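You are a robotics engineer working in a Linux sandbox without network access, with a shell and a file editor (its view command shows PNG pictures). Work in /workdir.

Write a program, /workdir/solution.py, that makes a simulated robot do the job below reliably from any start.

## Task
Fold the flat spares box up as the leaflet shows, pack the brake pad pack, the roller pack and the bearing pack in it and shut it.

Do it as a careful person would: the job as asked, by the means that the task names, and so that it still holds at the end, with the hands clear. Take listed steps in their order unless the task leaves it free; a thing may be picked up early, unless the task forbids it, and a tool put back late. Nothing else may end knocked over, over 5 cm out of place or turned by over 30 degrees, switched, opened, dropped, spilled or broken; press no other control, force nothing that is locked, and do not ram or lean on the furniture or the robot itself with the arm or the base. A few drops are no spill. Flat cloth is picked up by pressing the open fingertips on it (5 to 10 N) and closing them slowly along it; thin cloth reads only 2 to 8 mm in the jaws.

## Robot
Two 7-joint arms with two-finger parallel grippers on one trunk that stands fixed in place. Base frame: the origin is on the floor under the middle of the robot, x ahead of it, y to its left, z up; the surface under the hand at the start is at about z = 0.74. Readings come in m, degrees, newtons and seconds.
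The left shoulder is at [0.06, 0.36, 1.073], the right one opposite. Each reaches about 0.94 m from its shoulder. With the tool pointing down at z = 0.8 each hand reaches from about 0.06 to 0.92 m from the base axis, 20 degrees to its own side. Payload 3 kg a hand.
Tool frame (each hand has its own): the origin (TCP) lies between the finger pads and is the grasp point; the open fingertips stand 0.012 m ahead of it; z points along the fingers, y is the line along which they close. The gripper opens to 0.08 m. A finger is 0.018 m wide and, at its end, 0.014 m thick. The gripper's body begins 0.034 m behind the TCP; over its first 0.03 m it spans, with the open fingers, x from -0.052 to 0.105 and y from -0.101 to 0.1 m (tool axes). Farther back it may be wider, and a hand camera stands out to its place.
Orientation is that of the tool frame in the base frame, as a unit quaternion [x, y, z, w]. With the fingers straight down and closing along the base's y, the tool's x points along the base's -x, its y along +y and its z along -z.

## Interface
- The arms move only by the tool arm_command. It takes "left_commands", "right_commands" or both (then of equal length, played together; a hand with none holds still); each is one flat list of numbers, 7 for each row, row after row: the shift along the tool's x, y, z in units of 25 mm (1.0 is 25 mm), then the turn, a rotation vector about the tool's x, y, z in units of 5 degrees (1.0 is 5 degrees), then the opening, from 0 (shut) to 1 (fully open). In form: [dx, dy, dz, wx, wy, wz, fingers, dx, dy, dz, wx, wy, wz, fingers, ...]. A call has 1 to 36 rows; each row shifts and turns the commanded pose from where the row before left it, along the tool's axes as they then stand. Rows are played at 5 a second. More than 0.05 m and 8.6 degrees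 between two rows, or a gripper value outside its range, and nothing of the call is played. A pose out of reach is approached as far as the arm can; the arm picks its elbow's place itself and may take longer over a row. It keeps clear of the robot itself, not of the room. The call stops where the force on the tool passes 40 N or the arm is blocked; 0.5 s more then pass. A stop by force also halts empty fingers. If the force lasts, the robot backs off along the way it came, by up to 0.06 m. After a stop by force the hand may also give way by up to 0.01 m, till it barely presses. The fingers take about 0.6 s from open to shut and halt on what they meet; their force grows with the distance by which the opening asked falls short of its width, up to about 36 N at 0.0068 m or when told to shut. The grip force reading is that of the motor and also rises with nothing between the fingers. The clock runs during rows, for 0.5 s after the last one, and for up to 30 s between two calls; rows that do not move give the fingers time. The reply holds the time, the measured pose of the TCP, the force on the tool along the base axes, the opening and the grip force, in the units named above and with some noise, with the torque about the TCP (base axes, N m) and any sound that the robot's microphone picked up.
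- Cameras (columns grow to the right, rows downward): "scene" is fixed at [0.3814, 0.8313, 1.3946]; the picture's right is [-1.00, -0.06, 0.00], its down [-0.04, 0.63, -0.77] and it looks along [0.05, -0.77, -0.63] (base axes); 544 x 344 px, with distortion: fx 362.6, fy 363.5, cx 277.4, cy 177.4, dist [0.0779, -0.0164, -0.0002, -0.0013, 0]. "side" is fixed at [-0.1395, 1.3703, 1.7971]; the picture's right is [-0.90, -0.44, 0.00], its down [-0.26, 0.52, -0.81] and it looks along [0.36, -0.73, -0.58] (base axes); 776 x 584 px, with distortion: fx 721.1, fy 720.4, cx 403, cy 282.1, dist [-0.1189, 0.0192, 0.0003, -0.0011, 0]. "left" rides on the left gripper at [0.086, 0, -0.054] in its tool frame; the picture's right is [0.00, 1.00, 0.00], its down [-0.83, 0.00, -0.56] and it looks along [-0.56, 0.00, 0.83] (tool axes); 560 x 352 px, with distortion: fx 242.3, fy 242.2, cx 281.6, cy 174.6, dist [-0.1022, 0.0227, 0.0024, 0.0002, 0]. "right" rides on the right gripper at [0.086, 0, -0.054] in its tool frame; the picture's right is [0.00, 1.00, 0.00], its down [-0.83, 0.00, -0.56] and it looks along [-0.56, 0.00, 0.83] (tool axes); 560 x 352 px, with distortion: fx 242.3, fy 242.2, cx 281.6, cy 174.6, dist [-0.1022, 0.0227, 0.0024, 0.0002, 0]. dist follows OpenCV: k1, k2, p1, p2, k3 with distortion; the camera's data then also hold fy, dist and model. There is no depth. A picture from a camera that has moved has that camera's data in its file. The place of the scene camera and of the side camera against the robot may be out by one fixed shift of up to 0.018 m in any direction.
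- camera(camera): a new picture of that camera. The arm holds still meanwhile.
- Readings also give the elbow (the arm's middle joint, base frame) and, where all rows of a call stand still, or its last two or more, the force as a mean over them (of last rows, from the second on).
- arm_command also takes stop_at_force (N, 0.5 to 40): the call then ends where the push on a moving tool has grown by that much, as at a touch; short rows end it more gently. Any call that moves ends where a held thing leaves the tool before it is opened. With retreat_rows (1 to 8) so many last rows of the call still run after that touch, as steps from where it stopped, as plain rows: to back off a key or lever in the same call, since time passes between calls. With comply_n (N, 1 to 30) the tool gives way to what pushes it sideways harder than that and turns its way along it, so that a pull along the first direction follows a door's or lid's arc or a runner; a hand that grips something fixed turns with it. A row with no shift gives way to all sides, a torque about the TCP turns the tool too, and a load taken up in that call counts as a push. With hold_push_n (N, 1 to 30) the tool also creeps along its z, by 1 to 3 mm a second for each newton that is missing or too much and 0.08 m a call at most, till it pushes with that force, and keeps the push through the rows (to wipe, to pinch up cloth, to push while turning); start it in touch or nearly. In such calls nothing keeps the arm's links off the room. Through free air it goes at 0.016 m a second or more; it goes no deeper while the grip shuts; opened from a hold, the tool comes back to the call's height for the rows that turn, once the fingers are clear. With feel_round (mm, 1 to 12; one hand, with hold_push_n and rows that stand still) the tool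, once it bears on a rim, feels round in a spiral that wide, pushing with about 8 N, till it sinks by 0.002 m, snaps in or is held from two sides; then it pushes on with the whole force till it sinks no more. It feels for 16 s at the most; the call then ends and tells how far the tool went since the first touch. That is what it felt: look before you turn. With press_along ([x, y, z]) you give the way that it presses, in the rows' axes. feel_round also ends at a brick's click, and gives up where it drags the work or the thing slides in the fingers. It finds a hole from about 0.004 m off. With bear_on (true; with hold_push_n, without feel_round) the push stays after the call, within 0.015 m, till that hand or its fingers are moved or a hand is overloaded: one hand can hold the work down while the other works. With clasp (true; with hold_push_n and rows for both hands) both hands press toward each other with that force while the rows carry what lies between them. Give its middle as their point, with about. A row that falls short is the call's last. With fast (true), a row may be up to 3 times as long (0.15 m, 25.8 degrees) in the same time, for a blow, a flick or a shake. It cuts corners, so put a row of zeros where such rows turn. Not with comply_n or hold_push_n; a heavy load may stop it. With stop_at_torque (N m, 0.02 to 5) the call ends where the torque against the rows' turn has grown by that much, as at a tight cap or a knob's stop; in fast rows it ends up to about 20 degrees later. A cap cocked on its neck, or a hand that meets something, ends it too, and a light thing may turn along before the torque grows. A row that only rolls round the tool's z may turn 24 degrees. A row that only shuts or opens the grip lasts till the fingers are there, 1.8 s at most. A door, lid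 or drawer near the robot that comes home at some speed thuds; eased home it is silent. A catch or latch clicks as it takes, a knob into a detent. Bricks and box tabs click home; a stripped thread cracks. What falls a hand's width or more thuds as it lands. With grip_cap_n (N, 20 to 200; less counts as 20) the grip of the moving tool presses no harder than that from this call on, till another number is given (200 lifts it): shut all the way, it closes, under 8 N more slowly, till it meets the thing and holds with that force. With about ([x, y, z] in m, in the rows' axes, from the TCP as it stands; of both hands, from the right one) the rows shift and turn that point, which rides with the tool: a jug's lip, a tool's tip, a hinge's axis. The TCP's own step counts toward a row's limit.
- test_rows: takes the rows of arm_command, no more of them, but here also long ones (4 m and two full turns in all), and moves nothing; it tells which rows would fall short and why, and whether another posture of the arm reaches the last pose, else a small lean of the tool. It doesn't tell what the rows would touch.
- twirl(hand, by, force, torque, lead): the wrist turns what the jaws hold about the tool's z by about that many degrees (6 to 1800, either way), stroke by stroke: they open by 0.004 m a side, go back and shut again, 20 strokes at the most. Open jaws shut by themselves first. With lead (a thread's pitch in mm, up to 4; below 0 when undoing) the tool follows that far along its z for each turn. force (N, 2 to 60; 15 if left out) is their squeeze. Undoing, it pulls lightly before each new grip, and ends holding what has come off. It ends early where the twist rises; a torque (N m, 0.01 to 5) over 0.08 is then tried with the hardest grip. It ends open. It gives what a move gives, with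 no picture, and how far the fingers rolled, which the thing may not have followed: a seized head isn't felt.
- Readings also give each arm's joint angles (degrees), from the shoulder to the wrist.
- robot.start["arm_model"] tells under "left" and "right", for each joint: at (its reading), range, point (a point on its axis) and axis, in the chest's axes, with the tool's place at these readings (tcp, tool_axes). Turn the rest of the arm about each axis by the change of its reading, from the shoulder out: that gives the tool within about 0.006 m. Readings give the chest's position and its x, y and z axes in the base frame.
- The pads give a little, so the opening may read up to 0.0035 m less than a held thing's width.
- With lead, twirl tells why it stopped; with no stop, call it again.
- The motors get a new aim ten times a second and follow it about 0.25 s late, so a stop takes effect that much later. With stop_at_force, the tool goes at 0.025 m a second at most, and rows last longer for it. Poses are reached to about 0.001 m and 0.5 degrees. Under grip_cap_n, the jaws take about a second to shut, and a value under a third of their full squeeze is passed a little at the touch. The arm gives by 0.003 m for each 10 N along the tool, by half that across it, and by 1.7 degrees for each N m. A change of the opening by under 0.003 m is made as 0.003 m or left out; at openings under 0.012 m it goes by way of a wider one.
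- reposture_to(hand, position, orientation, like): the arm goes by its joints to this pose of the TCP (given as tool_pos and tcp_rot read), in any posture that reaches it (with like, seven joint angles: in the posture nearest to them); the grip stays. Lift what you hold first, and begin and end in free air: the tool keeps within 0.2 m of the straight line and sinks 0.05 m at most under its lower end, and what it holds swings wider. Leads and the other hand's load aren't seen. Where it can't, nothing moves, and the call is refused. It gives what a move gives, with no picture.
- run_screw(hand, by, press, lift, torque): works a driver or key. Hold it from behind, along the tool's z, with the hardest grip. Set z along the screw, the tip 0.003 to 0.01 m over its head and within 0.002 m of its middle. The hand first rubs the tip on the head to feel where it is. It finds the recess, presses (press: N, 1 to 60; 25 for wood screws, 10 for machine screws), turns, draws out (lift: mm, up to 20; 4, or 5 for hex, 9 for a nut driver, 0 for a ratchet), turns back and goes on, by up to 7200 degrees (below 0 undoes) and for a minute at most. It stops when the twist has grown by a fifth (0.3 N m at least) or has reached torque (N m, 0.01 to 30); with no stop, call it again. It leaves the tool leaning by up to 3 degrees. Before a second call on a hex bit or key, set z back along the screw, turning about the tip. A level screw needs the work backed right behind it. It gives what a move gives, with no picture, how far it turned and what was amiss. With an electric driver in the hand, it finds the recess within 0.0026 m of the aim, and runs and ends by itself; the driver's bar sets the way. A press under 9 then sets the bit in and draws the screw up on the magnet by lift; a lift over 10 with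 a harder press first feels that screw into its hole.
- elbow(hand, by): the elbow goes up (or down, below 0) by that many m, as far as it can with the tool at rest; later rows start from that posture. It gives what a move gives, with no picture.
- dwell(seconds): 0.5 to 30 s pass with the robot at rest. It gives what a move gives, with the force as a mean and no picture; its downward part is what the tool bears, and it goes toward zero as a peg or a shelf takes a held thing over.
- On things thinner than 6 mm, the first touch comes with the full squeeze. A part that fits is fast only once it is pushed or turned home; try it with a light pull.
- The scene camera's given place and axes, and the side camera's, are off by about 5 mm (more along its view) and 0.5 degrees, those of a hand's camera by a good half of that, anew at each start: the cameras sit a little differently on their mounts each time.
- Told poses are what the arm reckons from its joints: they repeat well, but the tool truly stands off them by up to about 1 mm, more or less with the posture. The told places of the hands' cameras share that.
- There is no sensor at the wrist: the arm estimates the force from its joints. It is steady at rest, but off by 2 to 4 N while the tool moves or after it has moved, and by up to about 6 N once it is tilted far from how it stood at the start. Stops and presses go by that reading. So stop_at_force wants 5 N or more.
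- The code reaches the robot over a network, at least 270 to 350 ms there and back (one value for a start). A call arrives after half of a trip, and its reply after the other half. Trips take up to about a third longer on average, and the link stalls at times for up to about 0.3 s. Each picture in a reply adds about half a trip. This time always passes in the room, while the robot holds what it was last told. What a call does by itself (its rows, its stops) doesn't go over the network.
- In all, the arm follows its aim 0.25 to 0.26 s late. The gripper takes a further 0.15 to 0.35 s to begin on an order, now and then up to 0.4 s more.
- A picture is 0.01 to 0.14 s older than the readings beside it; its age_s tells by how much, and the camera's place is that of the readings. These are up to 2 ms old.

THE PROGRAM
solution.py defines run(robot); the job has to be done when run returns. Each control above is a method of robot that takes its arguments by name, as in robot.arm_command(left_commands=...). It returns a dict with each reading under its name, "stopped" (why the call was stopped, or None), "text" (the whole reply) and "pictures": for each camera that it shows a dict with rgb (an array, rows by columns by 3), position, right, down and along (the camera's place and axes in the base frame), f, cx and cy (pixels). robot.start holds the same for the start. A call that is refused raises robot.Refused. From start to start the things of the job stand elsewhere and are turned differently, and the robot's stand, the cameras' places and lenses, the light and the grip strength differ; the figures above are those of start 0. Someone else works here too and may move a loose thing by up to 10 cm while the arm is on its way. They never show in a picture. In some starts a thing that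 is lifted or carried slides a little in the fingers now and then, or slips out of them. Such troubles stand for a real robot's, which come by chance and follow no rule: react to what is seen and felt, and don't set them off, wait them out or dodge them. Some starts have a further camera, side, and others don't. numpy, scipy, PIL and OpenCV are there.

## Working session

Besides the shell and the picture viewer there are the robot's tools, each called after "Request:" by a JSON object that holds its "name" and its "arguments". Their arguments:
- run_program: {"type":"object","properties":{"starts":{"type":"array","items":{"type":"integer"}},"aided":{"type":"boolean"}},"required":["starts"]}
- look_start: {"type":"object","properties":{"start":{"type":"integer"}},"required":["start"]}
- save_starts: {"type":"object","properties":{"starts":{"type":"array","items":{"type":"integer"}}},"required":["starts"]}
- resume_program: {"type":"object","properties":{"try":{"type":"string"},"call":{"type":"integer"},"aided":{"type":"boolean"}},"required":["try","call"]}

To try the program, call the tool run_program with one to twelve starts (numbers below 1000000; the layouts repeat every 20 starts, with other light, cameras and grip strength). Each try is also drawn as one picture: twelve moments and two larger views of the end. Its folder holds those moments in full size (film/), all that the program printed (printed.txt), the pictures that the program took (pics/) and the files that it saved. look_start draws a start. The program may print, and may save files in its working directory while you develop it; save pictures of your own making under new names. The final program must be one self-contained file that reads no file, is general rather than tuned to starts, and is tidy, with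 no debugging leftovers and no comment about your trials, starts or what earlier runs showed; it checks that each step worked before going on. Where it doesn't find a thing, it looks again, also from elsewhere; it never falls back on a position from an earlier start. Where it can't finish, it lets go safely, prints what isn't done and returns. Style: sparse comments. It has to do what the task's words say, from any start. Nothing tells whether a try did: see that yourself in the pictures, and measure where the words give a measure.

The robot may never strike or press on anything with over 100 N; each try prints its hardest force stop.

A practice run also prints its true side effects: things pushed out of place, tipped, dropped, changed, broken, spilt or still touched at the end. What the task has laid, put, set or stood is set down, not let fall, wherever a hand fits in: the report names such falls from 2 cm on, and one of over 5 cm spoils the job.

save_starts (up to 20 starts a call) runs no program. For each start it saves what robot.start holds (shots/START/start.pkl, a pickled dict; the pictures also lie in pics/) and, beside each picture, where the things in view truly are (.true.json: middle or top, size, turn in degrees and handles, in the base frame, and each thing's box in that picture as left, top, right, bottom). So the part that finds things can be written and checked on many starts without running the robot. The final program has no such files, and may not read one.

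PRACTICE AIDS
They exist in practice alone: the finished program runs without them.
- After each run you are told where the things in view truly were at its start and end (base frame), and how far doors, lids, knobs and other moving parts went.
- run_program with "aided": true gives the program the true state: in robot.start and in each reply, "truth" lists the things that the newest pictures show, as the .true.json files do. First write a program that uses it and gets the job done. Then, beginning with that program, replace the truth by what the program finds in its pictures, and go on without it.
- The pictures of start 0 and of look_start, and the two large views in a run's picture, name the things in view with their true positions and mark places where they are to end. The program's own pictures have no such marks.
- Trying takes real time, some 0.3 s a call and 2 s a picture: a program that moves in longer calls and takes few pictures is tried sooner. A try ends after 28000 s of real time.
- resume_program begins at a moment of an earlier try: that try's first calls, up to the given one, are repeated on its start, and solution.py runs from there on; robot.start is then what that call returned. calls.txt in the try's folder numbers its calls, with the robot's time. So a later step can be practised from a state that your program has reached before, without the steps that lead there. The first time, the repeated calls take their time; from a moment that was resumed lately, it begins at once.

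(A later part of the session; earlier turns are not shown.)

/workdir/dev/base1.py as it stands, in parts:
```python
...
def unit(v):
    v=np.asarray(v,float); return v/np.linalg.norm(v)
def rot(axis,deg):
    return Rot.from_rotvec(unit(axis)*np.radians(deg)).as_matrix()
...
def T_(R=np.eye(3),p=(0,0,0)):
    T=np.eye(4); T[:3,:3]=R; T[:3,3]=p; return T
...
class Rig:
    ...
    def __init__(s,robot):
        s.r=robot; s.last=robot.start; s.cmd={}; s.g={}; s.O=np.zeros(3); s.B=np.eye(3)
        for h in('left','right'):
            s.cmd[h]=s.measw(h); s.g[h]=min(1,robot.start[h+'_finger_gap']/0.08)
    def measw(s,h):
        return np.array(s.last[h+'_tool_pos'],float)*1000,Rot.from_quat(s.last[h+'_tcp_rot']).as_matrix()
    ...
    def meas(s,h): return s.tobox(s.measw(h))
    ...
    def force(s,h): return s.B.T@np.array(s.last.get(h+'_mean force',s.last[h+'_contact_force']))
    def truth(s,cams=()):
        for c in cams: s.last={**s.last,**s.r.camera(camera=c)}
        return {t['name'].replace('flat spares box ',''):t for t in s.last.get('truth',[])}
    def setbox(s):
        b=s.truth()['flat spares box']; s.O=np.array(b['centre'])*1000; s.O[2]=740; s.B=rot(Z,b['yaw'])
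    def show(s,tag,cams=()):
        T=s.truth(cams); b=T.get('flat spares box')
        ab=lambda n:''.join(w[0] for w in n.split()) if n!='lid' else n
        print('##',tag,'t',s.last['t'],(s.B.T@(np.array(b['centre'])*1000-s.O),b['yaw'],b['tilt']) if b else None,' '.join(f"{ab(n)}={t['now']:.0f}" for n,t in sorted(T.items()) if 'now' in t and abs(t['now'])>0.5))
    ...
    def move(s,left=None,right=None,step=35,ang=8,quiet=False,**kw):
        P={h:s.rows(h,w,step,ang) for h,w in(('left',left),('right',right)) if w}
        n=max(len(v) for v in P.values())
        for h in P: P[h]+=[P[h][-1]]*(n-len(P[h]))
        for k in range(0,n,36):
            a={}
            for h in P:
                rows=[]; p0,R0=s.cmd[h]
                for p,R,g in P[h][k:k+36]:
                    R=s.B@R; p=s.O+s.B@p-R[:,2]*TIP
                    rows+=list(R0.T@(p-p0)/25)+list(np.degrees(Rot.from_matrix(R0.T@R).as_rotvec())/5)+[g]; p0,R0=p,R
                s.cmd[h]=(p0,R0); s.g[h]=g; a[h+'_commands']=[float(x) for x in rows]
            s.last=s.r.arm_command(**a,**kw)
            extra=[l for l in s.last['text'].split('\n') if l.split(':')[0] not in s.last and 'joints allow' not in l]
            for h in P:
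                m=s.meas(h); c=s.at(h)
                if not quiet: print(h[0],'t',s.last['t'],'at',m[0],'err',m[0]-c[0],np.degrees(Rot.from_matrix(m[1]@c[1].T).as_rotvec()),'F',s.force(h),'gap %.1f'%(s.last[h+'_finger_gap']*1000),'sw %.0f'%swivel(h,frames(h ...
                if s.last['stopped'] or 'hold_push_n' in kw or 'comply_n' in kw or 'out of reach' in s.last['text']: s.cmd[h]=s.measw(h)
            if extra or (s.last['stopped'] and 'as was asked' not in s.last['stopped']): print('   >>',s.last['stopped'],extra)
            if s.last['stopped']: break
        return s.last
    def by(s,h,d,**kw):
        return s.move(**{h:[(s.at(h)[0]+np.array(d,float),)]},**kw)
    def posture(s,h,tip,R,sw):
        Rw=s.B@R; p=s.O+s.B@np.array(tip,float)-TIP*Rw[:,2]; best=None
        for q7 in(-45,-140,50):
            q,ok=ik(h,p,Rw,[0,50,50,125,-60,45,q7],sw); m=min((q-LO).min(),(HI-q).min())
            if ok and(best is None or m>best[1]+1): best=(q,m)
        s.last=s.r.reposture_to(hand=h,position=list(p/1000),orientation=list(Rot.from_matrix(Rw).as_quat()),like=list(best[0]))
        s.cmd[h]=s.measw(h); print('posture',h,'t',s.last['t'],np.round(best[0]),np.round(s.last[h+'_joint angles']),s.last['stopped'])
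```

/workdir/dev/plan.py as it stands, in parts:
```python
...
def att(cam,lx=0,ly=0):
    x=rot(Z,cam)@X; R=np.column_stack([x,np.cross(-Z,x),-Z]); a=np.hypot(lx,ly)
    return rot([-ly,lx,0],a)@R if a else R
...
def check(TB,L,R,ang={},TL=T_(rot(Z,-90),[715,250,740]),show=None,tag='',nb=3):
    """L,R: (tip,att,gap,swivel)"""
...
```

```bash
cd /workdir; cat > /tmp/p.py <<'E'
exec(open('/workdir/dev/plan.py').read())
def toe(P,az,lean):
    o=rot(Z,az)@X; R=att(az,*(-o[:2]*lean)); return np.array(P,float)+9*R[:,0],R
for xc in(375,480):
  TB=T_(p=[xc,70,740]); TL=T_(rot(Z,-90),[xc+225+96,200,740])
  for tag,th,x,z,lean in[('p1',0,139,0,11),('p1e',45,125,34,11),('p2',20,138,4,8),('p2e',142,56,27,-6)]:
    check(TB,([45,35,4],att(0,14,0),60,55),(*toe([-x,-20,z],180,lean),0,40),{'ls':th},TL,tag=f'{xc} near {tag}',nb=1)
    check(TB,(*toe([x,20,z],0,lean),0,55),([-45,-35,4],att(180,-14,0),60,40),{'rs':th,'ls':84},TL,tag=f'{xc} far {tag}',nb=1)
E
python3 /tmp/p.py
```

```text
375 near p1 qL [ -39   62   64  132  -67   55 -106] qR [ -1  49  54 137 -62  35 103]
    arms [(45.3, 'l.w5', 'r.w6b'), (46.6, 'l.w5', 'r.w6')] env [(36.8, 'l.cam', 'E.table')] box []
375 far p1 right no IK
375 near p1e qL [ -39   62   64  132  -67   55 -106] qR [ -6  46  60 138 -56  38  99]
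    arms [(40.8, 'l.w5', 'r.w6b'), (41.8, 'l.w5', 'r.w6')] env [(36.8, 'l.cam', 'E.table')] box []
375 far p1e right no IK
375 near p2 qL [ -39   62   64  132  -67   55 -106] qR [ -1  49  55 137 -66  36 108]
    arms [(55.3, 'l.w5', 'r.w6b'), (56.3, 'l.w5', 'r.w6')] env [(36.8, 'l.cam', 'E.table')] box []
375 far p2 right no IK
375 near p2e qL [ -39   62   64  132  -67   55 -106] qR [ -6  47  59 134 -79  44 113]
    arms [(34.5, 'l.w5', 'r.w6b'), (35.5, 'l.w5', 'r.w6')] env [(36.8, 'l.cam', 'E.table')] box []
375 far p2e right no IK
480 near p1 qL [ -33   66   62  114  -61   61 -117] qR [ -5  52  53 127 -55  40  88]
    arms [(33.3, 'l.w5', 'r.w6b'), (34.3, 'l.w5', 'r.w6')] env [(36.8, 'l.cam', 'E.table')] box []
480 far p1 qL [ -29   68   59  107  -88   52 -105] qR [ -8  52  52 124 -89  45 108]
    arms [(33.8, 'l.w5', 'r.body'), (44.5, 'l.w5', 'r.w6b')] env [(28.2, 'l.cam', 'E.leaflet'), (36.8, 'r.cam', 'E.table')] box [(9.7, 'r.body', 'B.ls')]
480 near p1e qL [ -33   66   62  114  -61   61 -117] qR [ -9  49  57 128 -51  44  84]
    arms [(27.3, 'l.w5', 'r.w6b'), (28.2, 'l.w5', 'r.w6')] env [(36.8, 'l.cam', 'E.table')] box []
480 far p1e qL [ -32   65   63  112  -86   54 -104] qR [ -8  52  52 124 -89  45 108]
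    arms [(41.8, 'l.w5', 'r.w6b'), (42.8, 'l.w5', 'r.w6')] env [(36.8, 'r.cam', 'E.table')] box [(9.7, 'r.body', 'B.ls')]
480 near p2 qL [ -33   66   62  114  -61   61 -117] qR [ -5  51  53 128 -59  40  92]
    arms [(42.7, 'l.w5', 'r.w6b'), (43.7, 'l.w5', 'r.w6')] env [(36.8, 'l.cam', 'E.table')] box []
480 far p2 qL [ -29   68   60  106  -83   54 -108] qR [ -8  52  52 124 -89  45 108]
    arms [(40.5, 'l.w5', 'r.body'), (49.3, 'l.w5', 'r.w6b')] env [(25.2, 'l.cam', 'E.leaflet'), (36.8, 'r.cam', 'E.table')] box [(9.7, 'r.body', 'B.ls')]
480 near p2e qL [ -33   66   62  114  -61   61 -117] qR [ -8  50  55 124 -74  45  98]
    arms [(17.6, 'l.w5', 'r.w6b'), (18.9, 'l.w5', 'r.w6')] env [(36.8, 'l.cam', 'E.table')] box []
480 far p2e qL [ -33   64   64  115  -68   59 -112] qR [ -8  52  52 124 -89  45 108]
    arms [(27.6, 'l.w5', 'r.w6b'), (28.6, 'l.w5', 'r.w6')] env [(36.8, 'r.cam', 'E.table')] box [(9.7, 'r.body', 'B.ls')]
```

```bash
cd /workdir; cat > dev/fold1.py <<'E'
def pol(az): return rot(Z,az)@X
def toe(P,az,lean,gap=0):
    """shut fingers, camera toward az, wrist leaning the other way; P: their leading lower edge"""
    R=att(az,*(-pol(az)[:2]*lean)); return np.array(P,float)+9*R[:,0],R,gap/80
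def err(g,h): return g.meas(h)[0]-g.at(h)[0]
def press(g,h,xy,R,gap=60,depth=10.5,top=90):
    z=2.8+9*abs(R[2,0])+(gap/2+13)*abs(R[2,1])
    g.move(**{h:[([*xy,top],R,gap/80),([*xy,z+12],)]},quiet=True)
    g.move(**{h:[([*xy,z+2],),([*xy,z-depth],),(None,)]},step=5,quiet=True); print('press',h,err(g,h),g.force(h))
def lift_edge(g,h,c,az,L,top=45,D=6.5,lean=11):
    o=pol(az); c=np.array([*c,0.])
    at=lambda r,z:toe(c+o*r+Z*z,az,lean)
    g.move(**{h:[at(L+8,90),at(L+8,10)]},quiet=True)
    g.move(**{h:[at(L+8,-2),(None,)]},step=4,quiet=True); lev=err(g,h)[2]-2
    g.move(**{h:[at(L+8,lev-0.5),at(L,lev-0.5),at(L-D,lev-1.2),(None,)]},step=2,quiet=True); e0=err(g,h); F0=g.force(h)
    arc=lambda th,r:at(r*np.cos(np.radians(th)),lev+r*np.sin(np.radians(th)))
    g.move(**{h:[arc(t,L-D) for t in np.arange(3,top+1,3)]},quiet=True); e1=err(g,h)
    print('lift',h,'lev %.1f'%lev,e0@o,e0[2],F0,'end %.1f'%(e1@unit(o*np.cos(np.radians(top))+Z*np.sin(np.radians(top))))); g.show('top')
    g.move(**{h:[arc(top,L+6)]+[arc(t,L+7) for t in np.linspace(top,4,5)[1:]]},step=12,quiet=True); g.show('set')
    return lev
def fold(g,h,c,az,L,th0,top,lev,hold=8,yaw=0):
    o=pol(az); c=np.array([*c,0.])
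    def at(th,back=0):
        lean=np.interp(th,[30,100],[8,-6]); s,k=np.sin(np.radians(th)),np.cos(np.radians(th))
        u=o*k+Z*s; n=o*s-Z*k; K=c+Z*(1.4+lev)+u*L+n*1.4
        a=np.radians(min(th,90+lean+2.5)); P=K-11*(o*k+Z*s if th>90+lean+2.5 else o*np.cos(np.radians(90+lean+2.5))+Z*np.sin(np.radians(90+lean+2.5)))
        P=P-o*np.interp(th,[th0,th0+10,50,70],[0,3,2,0])-n*np.interp(th,[50,70],[0,1.6])+n*back
        P[2]=max(P[2],lev+2)
        return toe(P,az+yaw*np.clip((th-20)/40,0,1),lean)
    g.move(**{h:[at(t) for t in np.linspace(th0,top,int((top-th0)/5)+1)]},step=8,quiet=True); g.show('top'); print(err(g,h),g.force(h))
    g.last=g.r.dwell(seconds=hold)
    g.move(**{h:[at(t,4) for t in np.linspace(top,70,6)]+[(at(70,8)[0]+Z*60,)]},step=20,quiet=True); g.show('set')
def sides(g):
    g.posture('left',[150,40,200],att(0,0,0),55); g.move(right=[([-60,-150,200],att(-90),0.75)],quiet=True); g.posture('right',[-60,-60,200],att(-165,-10,0),40)
    press(g,'right',[-45,-35],att(-165,-15,0)); g.setbox()
    lev=lift_edge(g,'left',[91.5,25],0,53.5); g.setbox(); fold(g,'left',[91.5,25],0,53.5,g.truth()['right side']['now']-4,141,lev)
    g.move(right=[([-45,-35,15],),([-150,-25,90],att(180),0)],quiet=True); g.setbox()
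    press(g,'left',[45,35],att(0,14,0)); g.setbox()
    lev=lift_edge(g,'right',[-91.5,-25],180,53.5); g.setbox(); fold(g,'right',[-91.5,-25],180,53.5,g.truth()['left side']['now']-4,141,lev,yaw=15)
    g.move(left=[([45,35,15],),([60,35,130],)],quiet=True); g.setbox()
E
cat > /tmp/e.py <<'E'
def run(robot):
    g=Rig(robot); g.setbox(); sides(g); g.show('end',['left','right'])
E
cat dev/base1.py dev/fold1.py /tmp/e.py > solution.py
```

```text
(no output)
```

Request:
{"name": "run_program", "arguments": {"starts": [2], "aided": true}}

```text
start 2: the program ran to its end; ended at 88 s after 27 calls; force stops 1, the hardest at 40 N; side effects: none; picture: runs/024_start2/film.png
truly, at the start (base frame, m): flat spares box middle [0.449, 0.109, 0.741], turned -1.0 degrees; brake pad pack middle [0.438, -0.238, 0.75], turned -107.0 degrees; flat spares box inside top [0.449, 0.111, 0.743], turned -1.0 degrees; roller pack middle [0.619, -0.097, 0.75], turned -84.0 degrees; bearing pack middle [0.553, -0.288, 0.749], turned -136.0 degrees; leaflet middle [0.822, 0.07, 0.873], turned -86.0 degrees; flat spares box right side middle [0.568, 0.108, 0.741], turned to 0.0 degrees (shut 90.0, open 0.0); flat spares box right back ear middle [0.569, 0.221, 0.741], turned to 0.0 degrees (shut 90.0, open 0.0); flat spares box right front ear middle [0.566, -0.004, 0.741], turned to -0.0 degrees (shut 90.0, open 0.0); flat spares box right lid wing middle [0.559, 0.333, 0.741], turned to 0.0 degrees (shut 90.0, open 0.0); flat spares box inner wall middle [0.448, -0.063, 0.741], turned to -0.0 degrees (shut 90.0, open 0.0); flat spares box back wall middle [0.451, 0.223, 0.741], turned to -0.0 degrees (shut 90.0, open 0.0); flat spares box wall top middle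 [0.448, -0.034, 0.741], turned to -0.0 degrees (shut 90.0, open 0.0); flat spares box front wall middle [0.448, -0.004, 0.741], turned to -0.0 degrees (shut 90.0, open 0.0); flat spares box lid middle [0.452, 0.331, 0.741], turned to 0.0 degrees (shut 90.0, open 0.0); flat spares box left front ear middle [0.33, -0.002, 0.741], turned to -0.0 degrees (shut 90.0, open 0.0)
truly, at the end (base frame, m): flat spares box middle [0.41, 0.11, 0.741], turned 0.0 degrees; brake pad pack middle [0.438, -0.238, 0.75], turned -107.0 degrees; flat spares box inside top [0.41, 0.112, 0.743], turned 0.0 degrees; roller pack middle [0.619, -0.097, 0.75], turned -84.0 degrees; bearing pack middle [0.553, -0.288, 0.749], turned -136.0 degrees; flat spares box left side middle [0.292, 0.111, 0.742], turned to 1.2 degrees (shut 90.0, open 0.0); flat spares box right side middle [0.527, 0.11, 0.749], turned to 16.3 degrees (shut 90.0, open 0.0); flat spares box left front ear middle [0.292, -0.001, 0.742], turned to 0.1 degrees (shut 90.0, open 0.0); flat spares box right back ear middle [0.528, 0.222, 0.749], turned to 0.0 degrees (shut 90.0, open 0.0); flat spares box back wall middle [0.411, 0.224, 0.742], turned to 0.2 degrees (shut 90.0, open 0.0); flat spares box left back ear middle [0.293, 0.224, 0.742], turned to 0.1 degrees (shut 90.0, open 0.0); flat spares box front wall middle [0.41, -0.003, 0.742], turned to 0.1 degrees (shut 90.0, open 0.0); flat spares box right front ear middle [0.527, -0.003, 0.749], turned to 0.0 degrees (shut 90.0, open 0.0); flat spares box wall top middle [0.41, -0.033, 0.742], turned to -0.0 degrees (shut 90.0, open 0.0); flat spares box inner wall middle [0.409, -0.062, 0.742], turned to -0.0 degrees (shut 90.0, open 0.0); flat spares box right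 lid wing middle [0.519, 0.334, 0.742], turned to 0.0 degrees (shut 90.0, open 0.0)
truly, parts that move: flat spares box right side turns from 90 (shut) to 0 (open) degrees: 0 at the start, 0 to 16.3 on the way, 16.3 at the end; flat spares box right back ear turns from 90 (shut) to 0 (open) degrees: 0 at the start, 0 to 0 on the way, 0 at the end; flat spares box right front ear turns from 90 (shut) to 0 (open) degrees: -0 at the start, -0 to -0 on the way, 0 at the end; flat spares box right lid wing turns from 90 (shut) to 0 (open) degrees: 0 at the start, 0 to 0 on the way, 0 at the end; flat spares box inner wall turns from 90 (shut) to 0 (open) degrees: -0 at the start, -0 to -0 on the way, -0 at the end; flat spares box back wall turns from 90 (shut) to 0 (open) degrees: -0 at the start, -0 to 0.2 on the way, 0.2 at the end; flat spares box wall top turns from 90 (shut) to 0 (open) degrees: -0 at the start, -0 to -0 on the way, -0 at the end; flat spares box front wall turns from 90 (shut) to 0 (open) degrees: -0 at the start, -0 to 0.1 on the way, 0.1 at the end
posture left t 4.5 [ -49.   55.   83.  115.  -59.   70. -123.] [ -48.   52.   82.  115.  -57.   69. -124.] None
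posture right t 12.3 [-29.  39.  87. 131. -60.  58.  80.] [-29.  37.  86. 131. -58.  56.  78.] None
press right [ 0.3 -0.2  9.1] [ 0.7 -8.8 23.6]
   >> stopped in row 4 (left hand): the force on the tool passed its limit at 40 N (the readings are from after the stop); the commanded pose is now the measured one []
lift left lev -2.0 3.9378681654727927 4.022712802397109 [ 9.  -1.4  7.4] end -0.1
## top t 27.3 (array([-7. ,  1.9,  1. ]), -1.0, 0) rs=1
## set t 29.4 (array([-7. ,  1.9,  1. ]), -1.0, 0) rs=1
## top t 36.2 (array([-33. ,  -0.6,   1. ]), 0.0, 0) ls=1 rs=16
[ 0.5 -0.4 -0.2] [-0.4  1.5  0.6]
## set t 47.6 (array([-33. ,  -0.6,   1. ]), 0.0, 0) ls=1 rs=16
press left [ 0.3  0.  10.6] [-8.7  7.6 31.8]
lift right lev 8.6 -0.36966012291657097 9.899691035841329 [ 2.2 -0.8  0.3] end 6.1
## top t 64.7 (array([1., 0., 1.]), 0.0, 0) ls=1 rs=16
## set t 66.8 (array([1., 0., 1.]), 0.0, 0) ls=1 rs=16
## top t 73.4 (array([0., 0., 1.]), 0.0, 0) ls=1 rs=16
[ 0.6 -1.3 10. ] [1.  1.6 0.6]
## set t 84.8 (array([ 0., -1.,  1.]), 0.0, 0) ls=1 rs=16
## end t 86.6 (array([0., 0., 1.]), 0.0, 0) ls=1 rs=16
```

```bash
cd /workdir; python3 - <<'E'
s=open('dev/base1.py').read()
s=s.replace("            if s.last['stopped']: break\n","            if s.last['stopped']:\n                for h in s.cmd: s.cmd[h]=s.measw(h)\n                if 'stop_at_force' not in kw: raise RuntimeError('stopped')\n                break\n")
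open('dev/base1.py','w').write(s)
s=open('dev/fold1.py').read()
s=s.replace("""at(L+8,90),at(L+8,10)]},quiet=True)
    g.move(**{h:[at(L+8,-2),(None,)]},step=4,quiet=True); lev=err(g,h)[2]-2""","""at(L+8,90),at(L+8,15),at(L+8,8),at(L+8,4)]},quiet=True)
    g.move(**{h:[at(L+8,-2),(None,)]},step=1.2,quiet=True); lev=err(g,h)[2]-2""")
s=s.replace("""[([*xy,z+2],),([*xy,z-depth],),(None,)]},step=5""","""[([*xy,z+k],) for k in(7,3,1.5,0,-1.5,-4,-7,-depth,-depth)]},step=6""")
open('dev/fold1.py','w').write(s)
E
cat dev/base1.py dev/fold1.py /tmp/e.py > solution.py
```

```text
(no output)
```

Request:
{"name": "run_program", "arguments": {"starts": [2], "aided": true}}

```text
start 2: the program ran to its end; ended at 89 s after 27 calls; force stops 0; side effects: none; picture: runs/025_start2/film.png
truly, at the start (base frame, m): flat spares box middle [0.449, 0.109, 0.741], turned -1.0 degrees; brake pad pack middle [0.438, -0.238, 0.75], turned -107.0 degrees; flat spares box inside top [0.449, 0.111, 0.743], turned -1.0 degrees; roller pack middle [0.619, -0.097, 0.75], turned -84.0 degrees; bearing pack middle [0.553, -0.288, 0.749], turned -136.0 degrees; leaflet middle [0.822, 0.07, 0.873], turned -86.0 degrees; flat spares box right side middle [0.568, 0.108, 0.741], turned to 0.0 degrees (shut 90.0, open 0.0); flat spares box right back ear middle [0.569, 0.221, 0.741], turned to 0.0 degrees (shut 90.0, open 0.0); flat spares box right front ear middle [0.566, -0.004, 0.741], turned to -0.0 degrees (shut 90.0, open 0.0); flat spares box right lid wing middle [0.559, 0.333, 0.741], turned to 0.0 degrees (shut 90.0, open 0.0); flat spares box inner wall middle [0.448, -0.063, 0.741], turned to -0.0 degrees (shut 90.0, open 0.0); flat spares box back wall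 middle [0.451, 0.223, 0.741], turned to -0.0 degrees (shut 90.0, open 0.0); flat spares box wall top middle [0.448, -0.034, 0.741], turned to -0.0 degrees (shut 90.0, open 0.0); flat spares box front wall middle [0.448, -0.004, 0.741], turned to -0.0 degrees (shut 90.0, open 0.0); flat spares box lid middle [0.452, 0.331, 0.741], turned to 0.0 degrees (shut 90.0, open 0.0); flat spares box left front ear middle [0.33, -0.002, 0.741], turned to -0.0 degrees (shut 90.0, open 0.0)
truly, at the end (base frame, m): flat spares box middle [0.449, 0.111, 0.741], turned 0.0 degrees; brake pad pack middle [0.438, -0.238, 0.75], turned -107.0 degrees; flat spares box inside top [0.449, 0.112, 0.743], turned 0.0 degrees; roller pack middle [0.619, -0.097, 0.75], turned -84.0 degrees; bearing pack middle [0.553, -0.288, 0.749], turned -136.0 degrees; flat spares box left side middle [0.331, 0.11, 0.742], turned to 0.1 degrees (shut 90.0, open 0.0); flat spares box right side middle [0.544, 0.111, 0.768], turned to 82.7 degrees (shut 90.0, open 0.0); flat spares box left front ear middle [0.331, -0.002, 0.742], turned to 0.0 degrees (shut 90.0, open 0.0); flat spares box right back ear middle [0.544, 0.223, 0.768], turned to -0.7 degrees (shut 90.0, open 0.0); flat spares box back wall middle [0.449, 0.224, 0.742], turned to 0.1 degrees (shut 90.0, open 0.0); flat spares box left back ear middle [0.331, 0.223, 0.742], turned to 0.1 degrees (shut 90.0, open 0.0); flat spares box front wall middle [0.45, -0.003, 0.742], turned to 0.0 degrees (shut 90.0, open 0.0); flat spares box right front ear middle [0.545, -0.002, 0.768], turned to -0.7 degrees (shut 90.0, open 0.0); flat spares box wall top middle [0.45, -0.032, 0.742], turned to -0.0 degrees (shut 90.0, open 0.0); flat spares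 box inner wall middle [0.45, -0.062, 0.742], turned to -0.0 degrees (shut 90.0, open 0.0); flat spares box right lid wing middle [0.556, 0.336, 0.742], turned to 0.0 degrees (shut 90.0, open 0.0)
truly, parts that move: flat spares box right side turns from 90 (shut) to 0 (open) degrees: 0 at the start, 0 to 140.2 on the way, 82.7 at the end; flat spares box right back ear turns from 90 (shut) to 0 (open) degrees: 0 at the start, -11.4 to 0 on the way, -0.7 at the end; flat spares box right front ear turns from 90 (shut) to 0 (open) degrees: -0 at the start, -11.4 to -0 on the way, -0.7 at the end; flat spares box right lid wing turns from 90 (shut) to 0 (open) degrees: 0 at the start, 0 to 0 on the way, 0 at the end; flat spares box inner wall turns from 90 (shut) to 0 (open) degrees: -0 at the start, -0 to -0 on the way, -0 at the end; flat spares box back wall turns from 90 (shut) to 0 (open) degrees: -0 at the start, -0 to 0.2 on the way, 0.1 at the end; flat spares box wall top turns from 90 (shut) to 0 (open) degrees: -0 at the start, -0 to -0 on the way, -0 at the end; flat spares box front wall turns from 90 (shut) to 0 (open) degrees: -0 at the start, -0 to -0 on the way, 0 at the end
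posture left t 4.5 [ -49.   55.   83.  115.  -59.   70. -123.] [ -48.   52.   82.  115.  -57.   69. -124.] None
posture right t 12.3 [-29.  39.  87. 131. -60.  58.  80.] [-30.  37.  86. 131. -58.  56.  79.] None
press right [-0.6  0.3  9. ] [-0.3 -7.5 23.9]
lift left lev 0.5 5.0260166047982295 1.332890714540099 [16.9  1.2  1. ] end 4.9
## top t 28.5 (array([-2.,  2.,  1.]), 0.0, 0) rs=42
## set t 30.5 (array([-2.,  2.,  1.]), 0.0, 0) rs=17
## top t 36.8 (array([0., 1., 1.]), 0.0, 0) rbe=-6 rfe=-6 rs=138
[2.1 0.3 3.5] [6.8 0.9 6.6]
## set t 48.1 (array([0., 1., 1.]), 0.0, 0) rbe=-1 rfe=-1 rs=83
press left [ 0.1 -0.3 10.6] [-6.7  4.9 30. ]
lift right lev 0.3 5.053199774416157 1.2139774701778379 [-10.7  -3.2   7.8] end 0.3
## top t 65.7 (array([2., 0., 1.]), 0.0, 0) rbe=-1 rfe=-1 rs=83
## set t 67.7 (array([2., 0., 1.]), 0.0, 0) rbe=-1 rfe=-1 rs=83
## top t 74.5 (array([0., 0., 1.]), 0.0, 0) rbe=-1 rfe=-1 rs=83
[-0.9 -0.5 -0.6] [ 2.6 -0.9 -0.9]
## set t 85.9 (array([ 1., -1.,  1.]), 0.0, 0) rbe=-1 rfe=-1 rs=83
## end t 87.8 (array([0., 0., 1.]), 0.0, 0) rbe=-1 rfe=-1 rs=83
```

```bash
cd /workdir; cat > /tmp/e.py <<'E'
def run(robot):
    g=Rig(robot); g.setbox()
    g.posture('left',[45,120,220],att(0,0,0),55); g.move(right=[([-100,-200,200],att(-90))],quiet=True); g.posture('right',[-160,-100,150],att(180,0,0),40)
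    g.move(left=[([45,20,100],att(0,14,0),0.75),([45,20,15],)],quiet=True)
    def trial(kind,lean,D0,D1,y,dz=1.2):
        def pose(x,z):
            if kind=='x': return toe([-x,y,z],180,lean)
            R=rot(Y,lean)@att(-90); return np.array([-x,y,z])+X*38*np.cos(np.radians(lean))-Z*38*np.sin(np.radians(lean))-Z*13.5*np.sin(np.radians(lean)),R,0.95
        g.move(left=[([45,20,5+k],) for k in(3,1.5,0,-1.5,-4,-7,-10.5,-10.5)],right=[pose(152,20),pose(152,8),pose(152,4)],step=8,quiet=True); g.setbox()
        g.move(right=[pose(152,-2),(None,)],step=1.2,quiet=True); lev=err(g,'right')[2]-2
        g.move(right=[pose(152,lev-0.5),pose(145,lev-0.5),pose(145-D0,lev-dz),(None,)],step=2,quiet=True); e0=err(g,'right')
        arc=lambda th:pose(91.5-np.interp(th,[0,10],[D0,D1])+53.5*np.cos(np.radians(th)),lev+53.5*np.sin(np.radians(th)))
        g.move(right=[arc(t) for t in np.linspace(0,15,7)[1:]],quiet=True); a=g.truth()['left side']['now']; e1=err(g,'right')
        g.move(right=[pose(155,18),(None,)],quiet=True); b=g.truth()['left side']['now']
        g.move(right=[pose(135,18),pose(135,7),pose(135,4),pose(135,2),pose(135,2),pose(135,20)],left=[(None,)]*6+[([45,20,9],)],step=6,quiet=True)
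        return '%.0f/%.0f(%.1f %.1f %.1f)'%(a,b,-e0[0],e0[2]-dz,-e1[0])
    for kind,lean,D0,D1 in[('x',11,6.5,6.5),('x',11,5,10),('x',5,5,10),('x',11,9,9),('x',11,5,13),('x',14,5,10),('p',-3,5,5),('p',-3,4,7),('p',-3,4,10)]:
        if kind=='p' and g.g['right']==0: g.move(right=[([-115,-10,60],att(-90),0.95)],quiet=True)
        out=[]
        for y in(-30,-10,10,-20):
            try: out.append(trial(kind,lean,D0,D1,y))
            except RuntimeError: out.append('STOP'); g.by('right',[0,0,25],quiet=True)
        print(kind,lean,D0,D1,*out)
        d=g.O-[449,109,740]
        if d[0]>12:
            g.move(left=[([45,20,5+k],) for k in(3,1.5,0,-1.5,-3)]+[([45-d[0]-8,20,2],),(None,),([45-d[0]-8,20,12],)],step=4,quiet=True); g.setbox()
E
cat dev/base1.py dev/fold1.py /tmp/e.py > solution.py
```

```text
(no output)
```

Request:
{"name": "run_program", "arguments": {"starts": [2], "aided": true}}

```text
start 2: the program ran to its end; ended at 509 s after 216 calls; force stops 3, the hardest at 40 N; side effects: none; picture: runs/026_start2/film.png
truly, at the start (base frame, m): flat spares box middle [0.449, 0.109, 0.741], turned -1.0 degrees; brake pad pack middle [0.438, -0.238, 0.75], turned -107.0 degrees; flat spares box inside top [0.449, 0.111, 0.743], turned -1.0 degrees; roller pack middle [0.619, -0.097, 0.75], turned -84.0 degrees; bearing pack middle [0.553, -0.288, 0.749], turned -136.0 degrees; leaflet middle [0.822, 0.07, 0.873], turned -86.0 degrees; flat spares box right side middle [0.568, 0.108, 0.741], turned to 0.0 degrees (shut 90.0, open 0.0); flat spares box right back ear middle [0.569, 0.221, 0.741], turned to 0.0 degrees (shut 90.0, open 0.0); flat spares box right front ear middle [0.566, -0.004, 0.741], turned to -0.0 degrees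 (shut 90.0, open 0.0); flat spares box right lid wing middle [0.559, 0.333, 0.741], turned to 0.0 degrees (shut 90.0, open 0.0); flat spares box inner wall middle [0.448, -0.063, 0.741], turned to -0.0 degrees (shut 90.0, open 0.0); flat spares box back wall middle [0.451, 0.223, 0.741], turned to -0.0 degrees (shut 90.0, open 0.0); flat spares box wall top middle [0.448, -0.034, 0.741], turned to -0.0 degrees (shut 90.0, open 0.0); flat spares box front wall middle [0.448, -0.004, 0.741], turned to -0.0 degrees (shut 90.0, open 0.0); flat spares box lid middle [0.452, 0.331, 0.741], turned to 0.0 degrees (shut 90.0, open 0.0); flat spares box left front ear middle [0.33, -0.002, 0.741], turned to -0.0 degrees (shut 90.0, open 0.0)
truly, at the end (base frame, m): flat spares box middle [0.448, 0.081, 0.741], turned -1.0 degrees; brake pad pack middle [0.438, -0.238, 0.75], turned -107.0 degrees; flat spares box inside top [0.448, 0.083, 0.743], turned -1.0 degrees; roller pack middle [0.619, -0.097, 0.75], turned -84.0 degrees; bearing pack middle [0.553, -0.288, 0.749], turned -136.0 degrees; flat spares box left side middle [0.329, 0.082, 0.742], turned to 0.1 degrees (shut 90.0, open 0.0); flat spares box right side middle [0.566, 0.08, 0.742], turned to 0.2 degrees (shut 90.0, open 0.0); flat spares box back wall middle [0.449, 0.194, 0.741], turned to 0.0 degrees (shut 90.0, open 0.0); flat spares box left front ear middle [0.328, -0.03, 0.742], turned to 0.1 degrees (shut 90.0, open 0.0); flat spares box right back ear middle [0.567, 0.192, 0.742], turned to 0.3 degrees (shut 90.0, open 0.0); flat spares box front wall middle [0.446, -0.032, 0.742], turned to 0.1 degrees (shut 90.0, open 0.0); flat spares box left back ear middle [0.331, 0.195, 0.742], turned to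 0.2 degrees (shut 90.0, open 0.0); flat spares box wall top middle [0.446, -0.062, 0.742], turned to -0.0 degrees (shut 90.0, open 0.0); flat spares box right front ear middle [0.564, -0.033, 0.742], turned to -0.0 degrees (shut 90.0, open 0.0); flat spares box inner wall middle [0.446, -0.092, 0.742], turned to -0.0 degrees (shut 90.0, open 0.0); flat spares box lid middle [0.45, 0.302, 0.742], turned to -0.0 degrees (shut 90.0, open 0.0)
truly, parts that move: flat spares box right side turns from 90 (shut) to 0 (open) degrees: 0 at the start, 0 to 0.2 on the way, 0.2 at the end; flat spares box right back ear turns from 90 (shut) to 0 (open) degrees: 0 at the start, 0 to 0.3 on the way, 0.3 at the end; flat spares box right front ear turns from 90 (shut) to 0 (open) degrees: -0 at the start, -0 to -0 on the way, -0 at the end; flat spares box right lid wing turns from 90 (shut) to 0 (open) degrees: 0 at the start, 0 to 0 on the way, 0 at the end; flat spares box inner wall turns from 90 (shut) to 0 (open) degrees: -0 at the start, -0 to -0 on the way, -0 at the end; flat spares box back wall turns from 90 (shut) to 0 (open) degrees: -0 at the start, -0 to 0.1 on the way, 0 at the end; flat spares box wall top turns from 90 (shut) to 0 (open) degrees: -0 at the start, -0 to -0 on the way, -0 at the end; flat spares box front wall turns from 90 (shut) to 0 (open) degrees: -0 at the start, -0 to 0.1 on the way, 0.1 at the end
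posture left t 4.3 [ -78.   53.  100.  138.  -58.   69. -123.] [ -78.   53.  100.  139.  -57.   69. -123.] None
posture right t 12.1 [-35.  40.  90. 145. -56.  51.  98.] [-35.  37.  90. 145. -53.  49.  97.] None
x 11 6.5 6.5 0/0(4.6 -0.1 -0.3) 14/0(4.3 -0.4 3.9) 13/0(4.5 0.3 3.9) 0/0(5.0 -0.1 0.3)
x 11 5 10 14/0(4.2 0.3 6.4) 14/0(4.4 -0.1 6.6) 14/0(4.2 0.2 6.5) 14/0(3.7 0.5 6.0)
x 5 5 10 14/0(3.3 0.3 6.1) 14/0(3.8 -0.2 6.7) 13/0(4.1 0.0 7.1) 13/0(4.1 0.1 6.1)
   >> stopped in row 6 (right hand): the force on the tool passed its limit at 40 N (the readings are from after the stop); the commanded pose is now the measured one []
   >> stopped in row 11 (left hand): the force on the tool passed its limit at 40 N (the readings are from after the stop); the commanded pose is now the measured one []
x 11 9 9 STOP 13/0(6.5 0.1 5.4) STOP 12/0(7.4 -0.1 6.2)
x 11 5 13 13/0(4.6 -0.1 8.5) 14/0(4.5 0.1 8.5) 14/0(4.8 0.1 8.9) 14/0(5.1 0.0 9.3)
   >> stopped in row 2 (left hand): the force on the tool passed its limit at 40 N (the readings are from after the stop); the commanded pose is now the measured one []
x 14 5 10 14/0(4.3 0.1 6.8) 14/0(4.3 0.5 6.5) 0/0(6.6 0.7 -0.0) STOP
p -3 5 5 13/0(4.1 -0.0 3.3) 0/0(3.9 -0.2 0.2) 12/0(3.7 -0.0 3.4) 12/0(3.4 -0.0 3.0)
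p -3 4 7 12/0(3.3 -0.0 5.0) 12/0(3.9 -0.0 4.7) 12/0(3.4 0.0 4.7) 12/0(4.7 -0.5 5.3)
p -3 4 10 12/0(5.5 -0.4 6.5) 11/0(6.2 -0.2 6.9) 11/0(6.4 -0.1 7.7) 11/0(7.8 -0.2 7.3)
```

```bash
cd /workdir; python3 - <<'E'
s=open('dev/fold1.py').read()
s=s.replace("top=45,D=6.5,lean=11","top=45,D=5,D1=11.5,lean=8").replace("arc(t,L-D) for t","arc(t,L-np.interp(t,[0,10,25,45],[D,D1,D1-1.5,D+2])) for t").replace("depth=10.5","depth=9.3")
s+='''
def ear(g,h,sx,sy,ths,top=157,hold=6):
    z=38; R=att(90*sy); hx=91.5+(48-1.4)/np.tan(np.radians(ths))
    def at(al,gap=48,back=0):
        a=np.radians(al); r=42 if al<90 else np.interp(al,[90,120],[25,45])
        u,v=r*np.array([np.sin(a),np.cos(a)])+(1.4+back)*np.array([-np.cos(a),np.sin(a)])
        if al<90: u-=17
        return np.array([sx*(hx-u+gap/2),sy*(83.5+v+9.3),z]),R,gap/80
    p=at(0,back=9)
    g.move(**{h:[(p[0]+Z*60,R,0.6),p]},quiet=True)
    a=np.radians(top); gap=1.4+45*np.sin(a)-1.4*np.cos(a); e=at(top,gap)
    g.move(**{h:[at(t) for t in range(0,121,10)]+[([sx*(hx-17),e[0][1],z],R,0.6)]},step=8,quiet=True); g.show('swung')
    g.move(**{h:[((g.at(h)[0]+e[0])/2,R,(48+gap)/160),(None,),(None,),e,(None,),(None,)]},quiet=True); g.last=g.r.dwell(seconds=hold); g.show('pinched %.1f'%(g.last[h+'_finger_gap']*1000-gap))
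    g.move(**{h:[([sx*(hx-17),e[0][1],z],R,0.6),(None,),(None,),at(120),at(100,back=3),at(85,back=4),(at(85,back=4)[0]+Z*60,)]},step=12,quiet=True); g.show('ear')
def ears(g):
    g.move(left=[([60,150,130],att(90),0.6)],right=[([0,-175,130],att(-90))],quiet=True); g.show('look',['left','right'])
    press(g,'right',[0,-178],att(-90,0,-10),76,8); g.setbox(); T=g.truth()
    ear(g,'left',1,1,T['right side']['now']); g.setbox(); ear(g,'left',-1,1,T['left side']['now']); g.setbox()
    g.move(right=[([0,-178,15],),([0,-160,110],att(-90),0.6)],quiet=True)
    press(g,'left',[0,165],att(90,0,10),76,8); g.setbox()
    ear(g,'right',1,-1,T['right side']['now']); g.setbox(); ear(g,'right',-1,-1,T['left side']['now']); g.setbox()
    g.move(left=[([0,165,15],),([0,150,130],att(90))],right=[([0,-150,130],)],quiet=True); g.setbox()
'''
open('dev/fold1.py','w').write(s)
E
cat > /tmp/e.py <<'E'
def run(robot):
    g=Rig(robot); g.setbox(); sides(g); g.show('end',['left','right']); assert g.truth()['left side']['now']>75; ears(g); g.show('end',['left','right'])
E
cat dev/base1.py dev/fold1.py /tmp/e.py > solution.py
```

```text
(no output)
```

Request:
{"name": "run_program", "arguments": {"starts": [2], "aided": true}}

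```text
start 2: the program crashed; ended at 116 s after 37 calls; force stops 0; side effects: spares box inner is still touched; picture: runs/027_start2/film.png
truly, at the start (base frame, m): flat spares box middle [0.449, 0.109, 0.741], turned -1.0 degrees; brake pad pack middle [0.438, -0.238, 0.75], turned -107.0 degrees; flat spares box inside top [0.449, 0.111, 0.743], turned -1.0 degrees; roller pack middle [0.619, -0.097, 0.75], turned -84.0 degrees; bearing pack middle [0.553, -0.288, 0.749], turned -136.0 degrees; leaflet middle [0.822, 0.07, 0.873], turned -86.0 degrees; flat spares box right side middle [0.568, 0.108, 0.741], turned to 0.0 degrees (shut 90.0, open 0.0); flat spares box right back ear middle [0.569, 0.221, 0.741], turned to 0.0 degrees (shut 90.0, open 0.0); flat spares box right front ear middle [0.566, -0.004, 0.741], turned to -0.0 degrees (shut 90.0, open 0.0); flat spares box right lid wing middle [0.559, 0.333, 0.741], turned to 0.0 degrees (shut 90.0, open 0.0); flat spares box inner wall middle [0.448, -0.063, 0.741], turned to -0.0 degrees (shut 90.0, open 0.0); flat spares box back wall middle [0.451, 0.223, 0.741], turned to -0.0 degrees (shut 90.0, open 0.0); flat spares box wall top middle [0.448, -0.034, 0.741], turned to -0.0 degrees (shut 90.0, open 0.0); flat spares box front wall middle [0.448, -0.004, 0.741], turned to -0.0 degrees (shut 90.0, open 0.0); flat spares box lid middle [0.452, 0.331, 0.741], turned to 0.0 degrees (shut 90.0, open 0.0); flat spares box left front ear middle [0.33, -0.002, 0.741], turned to -0.0 degrees (shut 90.0, open 0.0)
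truly, at the end (base frame, m): flat spares box middle [0.447, 0.111, 0.741], turned 0.0 degrees; brake pad pack middle [0.438, -0.238, 0.75], turned -107.0 degrees; flat spares box inside top [0.447, 0.113, 0.743], turned 0.0 degrees; roller pack middle [0.619, -0.097, 0.75], turned -84.0 degrees; bearing pack middle [0.553, -0.288, 0.749], turned -136.0 degrees; flat spares box inner wall middle [0.448, -0.061, 0.741], turned to 0.1 degrees (shut 90.0, open 0.0); flat spares box wall top middle [0.448, -0.032, 0.741], turned to -0.1 degrees (shut 90.0, open 0.0); flat spares box front wall middle [0.448, -0.002, 0.741], turned to -0.0 degrees (shut 90.0, open 0.0); flat spares box right back ear middle [0.514, 0.193, 0.773], turned to 93.9 degrees (shut 90.0, open 0.0); flat spares box left front ear middle [0.353, -0.002, 0.768], turned to -0.8 degrees (shut 90.0, open 0.0); flat spares box right front ear middle [0.544, -0.001, 0.768], turned to -0.6 degrees (shut 90.0, open 0.0); flat spares box right side middle [0.543, 0.112, 0.768], turned to 79.8 degrees (shut 90.0, open 0.0); flat spares box back wall middle [0.447, 0.224, 0.742], turned to 0.0 degrees (shut 90.0, open 0.0); flat spares box right lid wing middle [0.554, 0.336, 0.742], turned to 0.0 degrees (shut 90.0, open 0.0); flat spares box lid middle [0.446, 0.332, 0.742], turned to -0.0 degrees (shut 90.0, open 0.0); flat spares box left side middle [0.352, 0.111, 0.768], turned to 82.9 degrees (shut 90.0, open 0.0)
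truly, parts that move: flat spares box right side turns from 90 (shut) to 0 (open) degrees: 0 at the start, 0 to 140.6 on the way, 79.8 at the end; flat spares box right back ear turns from 90 (shut) to 0 (open) degrees: 0 at the start, -12.4 to 158.7 on the way, 93.9 at the end; flat spares box right front ear turns from 90 (shut) to 0 (open) degrees: -0 at the start, -12.4 to -0 on the way, -0.6 at the end; flat spares box right lid wing turns from 90 (shut) to 0 (open) degrees: 0 at the start, 0 to 0 on the way, 0 at the end; flat spares box inner wall turns from 90 (shut) to 0 (open) degrees: -0 at the start, -0 to 0.1 on the way, 0.1 at the end; flat spares box back wall turns from 90 (shut) to 0 (open) degrees: -0 at the start, -0.2 to 0.2 on the way, 0 at the end; flat spares box wall top turns from 90 (shut) to 0 (open) degrees: -0 at the start, -0.1 to -0 on the way, -0.1 at the end; flat spares box front wall turns from 90 (shut) to 0 (open) degrees: -0 at the start, -0 to -0 on the way, -0 at the end
posture left t 4.3 [ -49.   55.   83.  115.  -59.   70. -123.] [ -48.   52.   82.  115.  -57.   69. -124.] None
posture right t 12.2 [-29.  39.  87. 131. -60.  58.  80.] [-29.  36.  86. 131. -58.  56.  79.] None
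press right [-1.2  1.1  7.6] [-0.6 -5.4 20.5]
lift left lev 0.6 3.424820786341627 1.3139768188866583 [12.2  1.4  1.6] end -1.0
## top t 28.3 (array([-6.1,  2.9,  1. ]), 0.0, 0) rs=10
## set t 30.3 (array([-6.1,  2.9,  1. ]), 0.0, 0) rs=10
## top t 36.7 (array([0., 0., 1.]), 0.0, 0) rbe=-8 rfe=-8 rs=139
[2.3 1.3 2.7] [8.7 2.5 5.8]
## set t 48.1 (array([0., 0., 1.]), 0.0, 0) rbe=-1 rfe=-1 rs=83
press left [0.3 0.6 9.5] [-5.5  5.5 27. ]
lift right lev 0.3 4.1354727504719335 1.313779162372839 [-6.1 -2.2  3.7] end 3.5
## top t 65.1 (array([4., 0., 1.]), 0.0, 0) ls=35 rbe=-1 rfe=-1 rs=83
## set t 67.1 (array([4., 0., 1.]), 0.0, 0) ls=11 rbe=-1 rfe=-1 rs=83
## top t 73.5 (array([0., 0., 1.]), 0.0, 0) lbe=-7 lfe=-7 ls=139 rbe=-1 rfe=-1 rs=83
[-3.6  0.9  1.6] [-6.1 -0.3  5.3]
## set t 84.9 (array([0., 0., 1.]), 0.0, 0) lbe=-1 lfe=-1 ls=83 rbe=-1 rfe=-1 rs=83
## end t 86.8 (array([0., 0., 1.]), 0.0, 0) lbe=-1 lfe=-1 ls=83 rbe=-1 rfe=-1 rs=83
## look t 91.0 (array([0., 0., 1.]), 0.0, 0) lbe=-1 lfe=-1 rbe=-1 rfe=-1 rs=83
press right [-0.2  0.3  8. ] [-1.  -4.3 22.7]
## swung t 103.0 (array([0., 0., 2.]), 0.0, 0) lbe=-1 lfe=-1 ls=83 rbe=136 rfe=-1 rs=83
## pinched -0.3 t 111.9 (array([0., 0., 2.]), 0.0, 0) lbe=-1 lfe=-1 ls=83 rbe=159 rfe=-1 rs=85
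## ear t 115.6 (array([0., 0., 2.]), 0.0, 0) lfe=-1 ls=83 rbe=94 rfe=-1 rs=80
Traceback (most recent call last):
  File "solution.py", line 177, in run
    g=Rig(robot); g.setbox(); sides(g); g.show('end',['left','right']); assert g.truth()['left side']['now']>75; ears(g); g.show('end',['left','right'])
                                                                                                                 ~~~~^^^
  File "solution.py", line 171, in ears
    ear(g,'left',1,1,T['right side']['now']); g.setbox(); ear(g,'left',-1,1,T['left side']['now']); g.setbox()
                                                                            ~^^^^^^^^^^^^^
KeyError: 'left side'
```

```bash
cd /workdir; sed -n 24,31p runs/027_start2/calls.txt; python3 - <<'E'
s=open('dev/base1.py').read()
s=s.replace("        return {t['name'].replace('flat spares box ',''):t for t in s.last.get('truth',[])}","        s.T.update({t['name'].replace('flat spares box ',''):t for t in s.last.get('truth',[])}); return s.T")
s=s.replace("s.r=robot; s.last=robot.start;","s.r=robot; s.T={}; s.last=robot.start;")
s=s.replace("        for c in cams: s.last={**s.last,**s.r.camera(camera=c)}\n","        for c in cams: s.last={**s.last,**s.r.camera(camera=c)}; s.truth()\n")
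s=s.replace("""            extra=[""","""            s.truth(); extra=[""")
open('dev/base1.py','w').write(s)
s=open('dev/fold1.py').read()
s=s.replace("[D,D1,D1-1.5,D+2]","[D,D1,D1,D1]").replace("depth=9.3","depth=10")
open('dev/fold1.py','w').write(s)
E
cat > /tmp/e.py <<'E'
def run(robot):
    g=Rig(robot); g.show('start',['left','right','side']); g.setbox(); ears(g); g.show('end',['left','right'])
E
cat dev/base1.py dev/fold1.py /tmp/e.py > solution.py
```

```text
24 84.9 s arm_command
25 86.8 s arm_command
26 87.1 s camera
27 87.5 s camera
28 91.0 s arm_command
29 91.3 s camera
30 91.8 s camera
31 93.8 s arm_command
```

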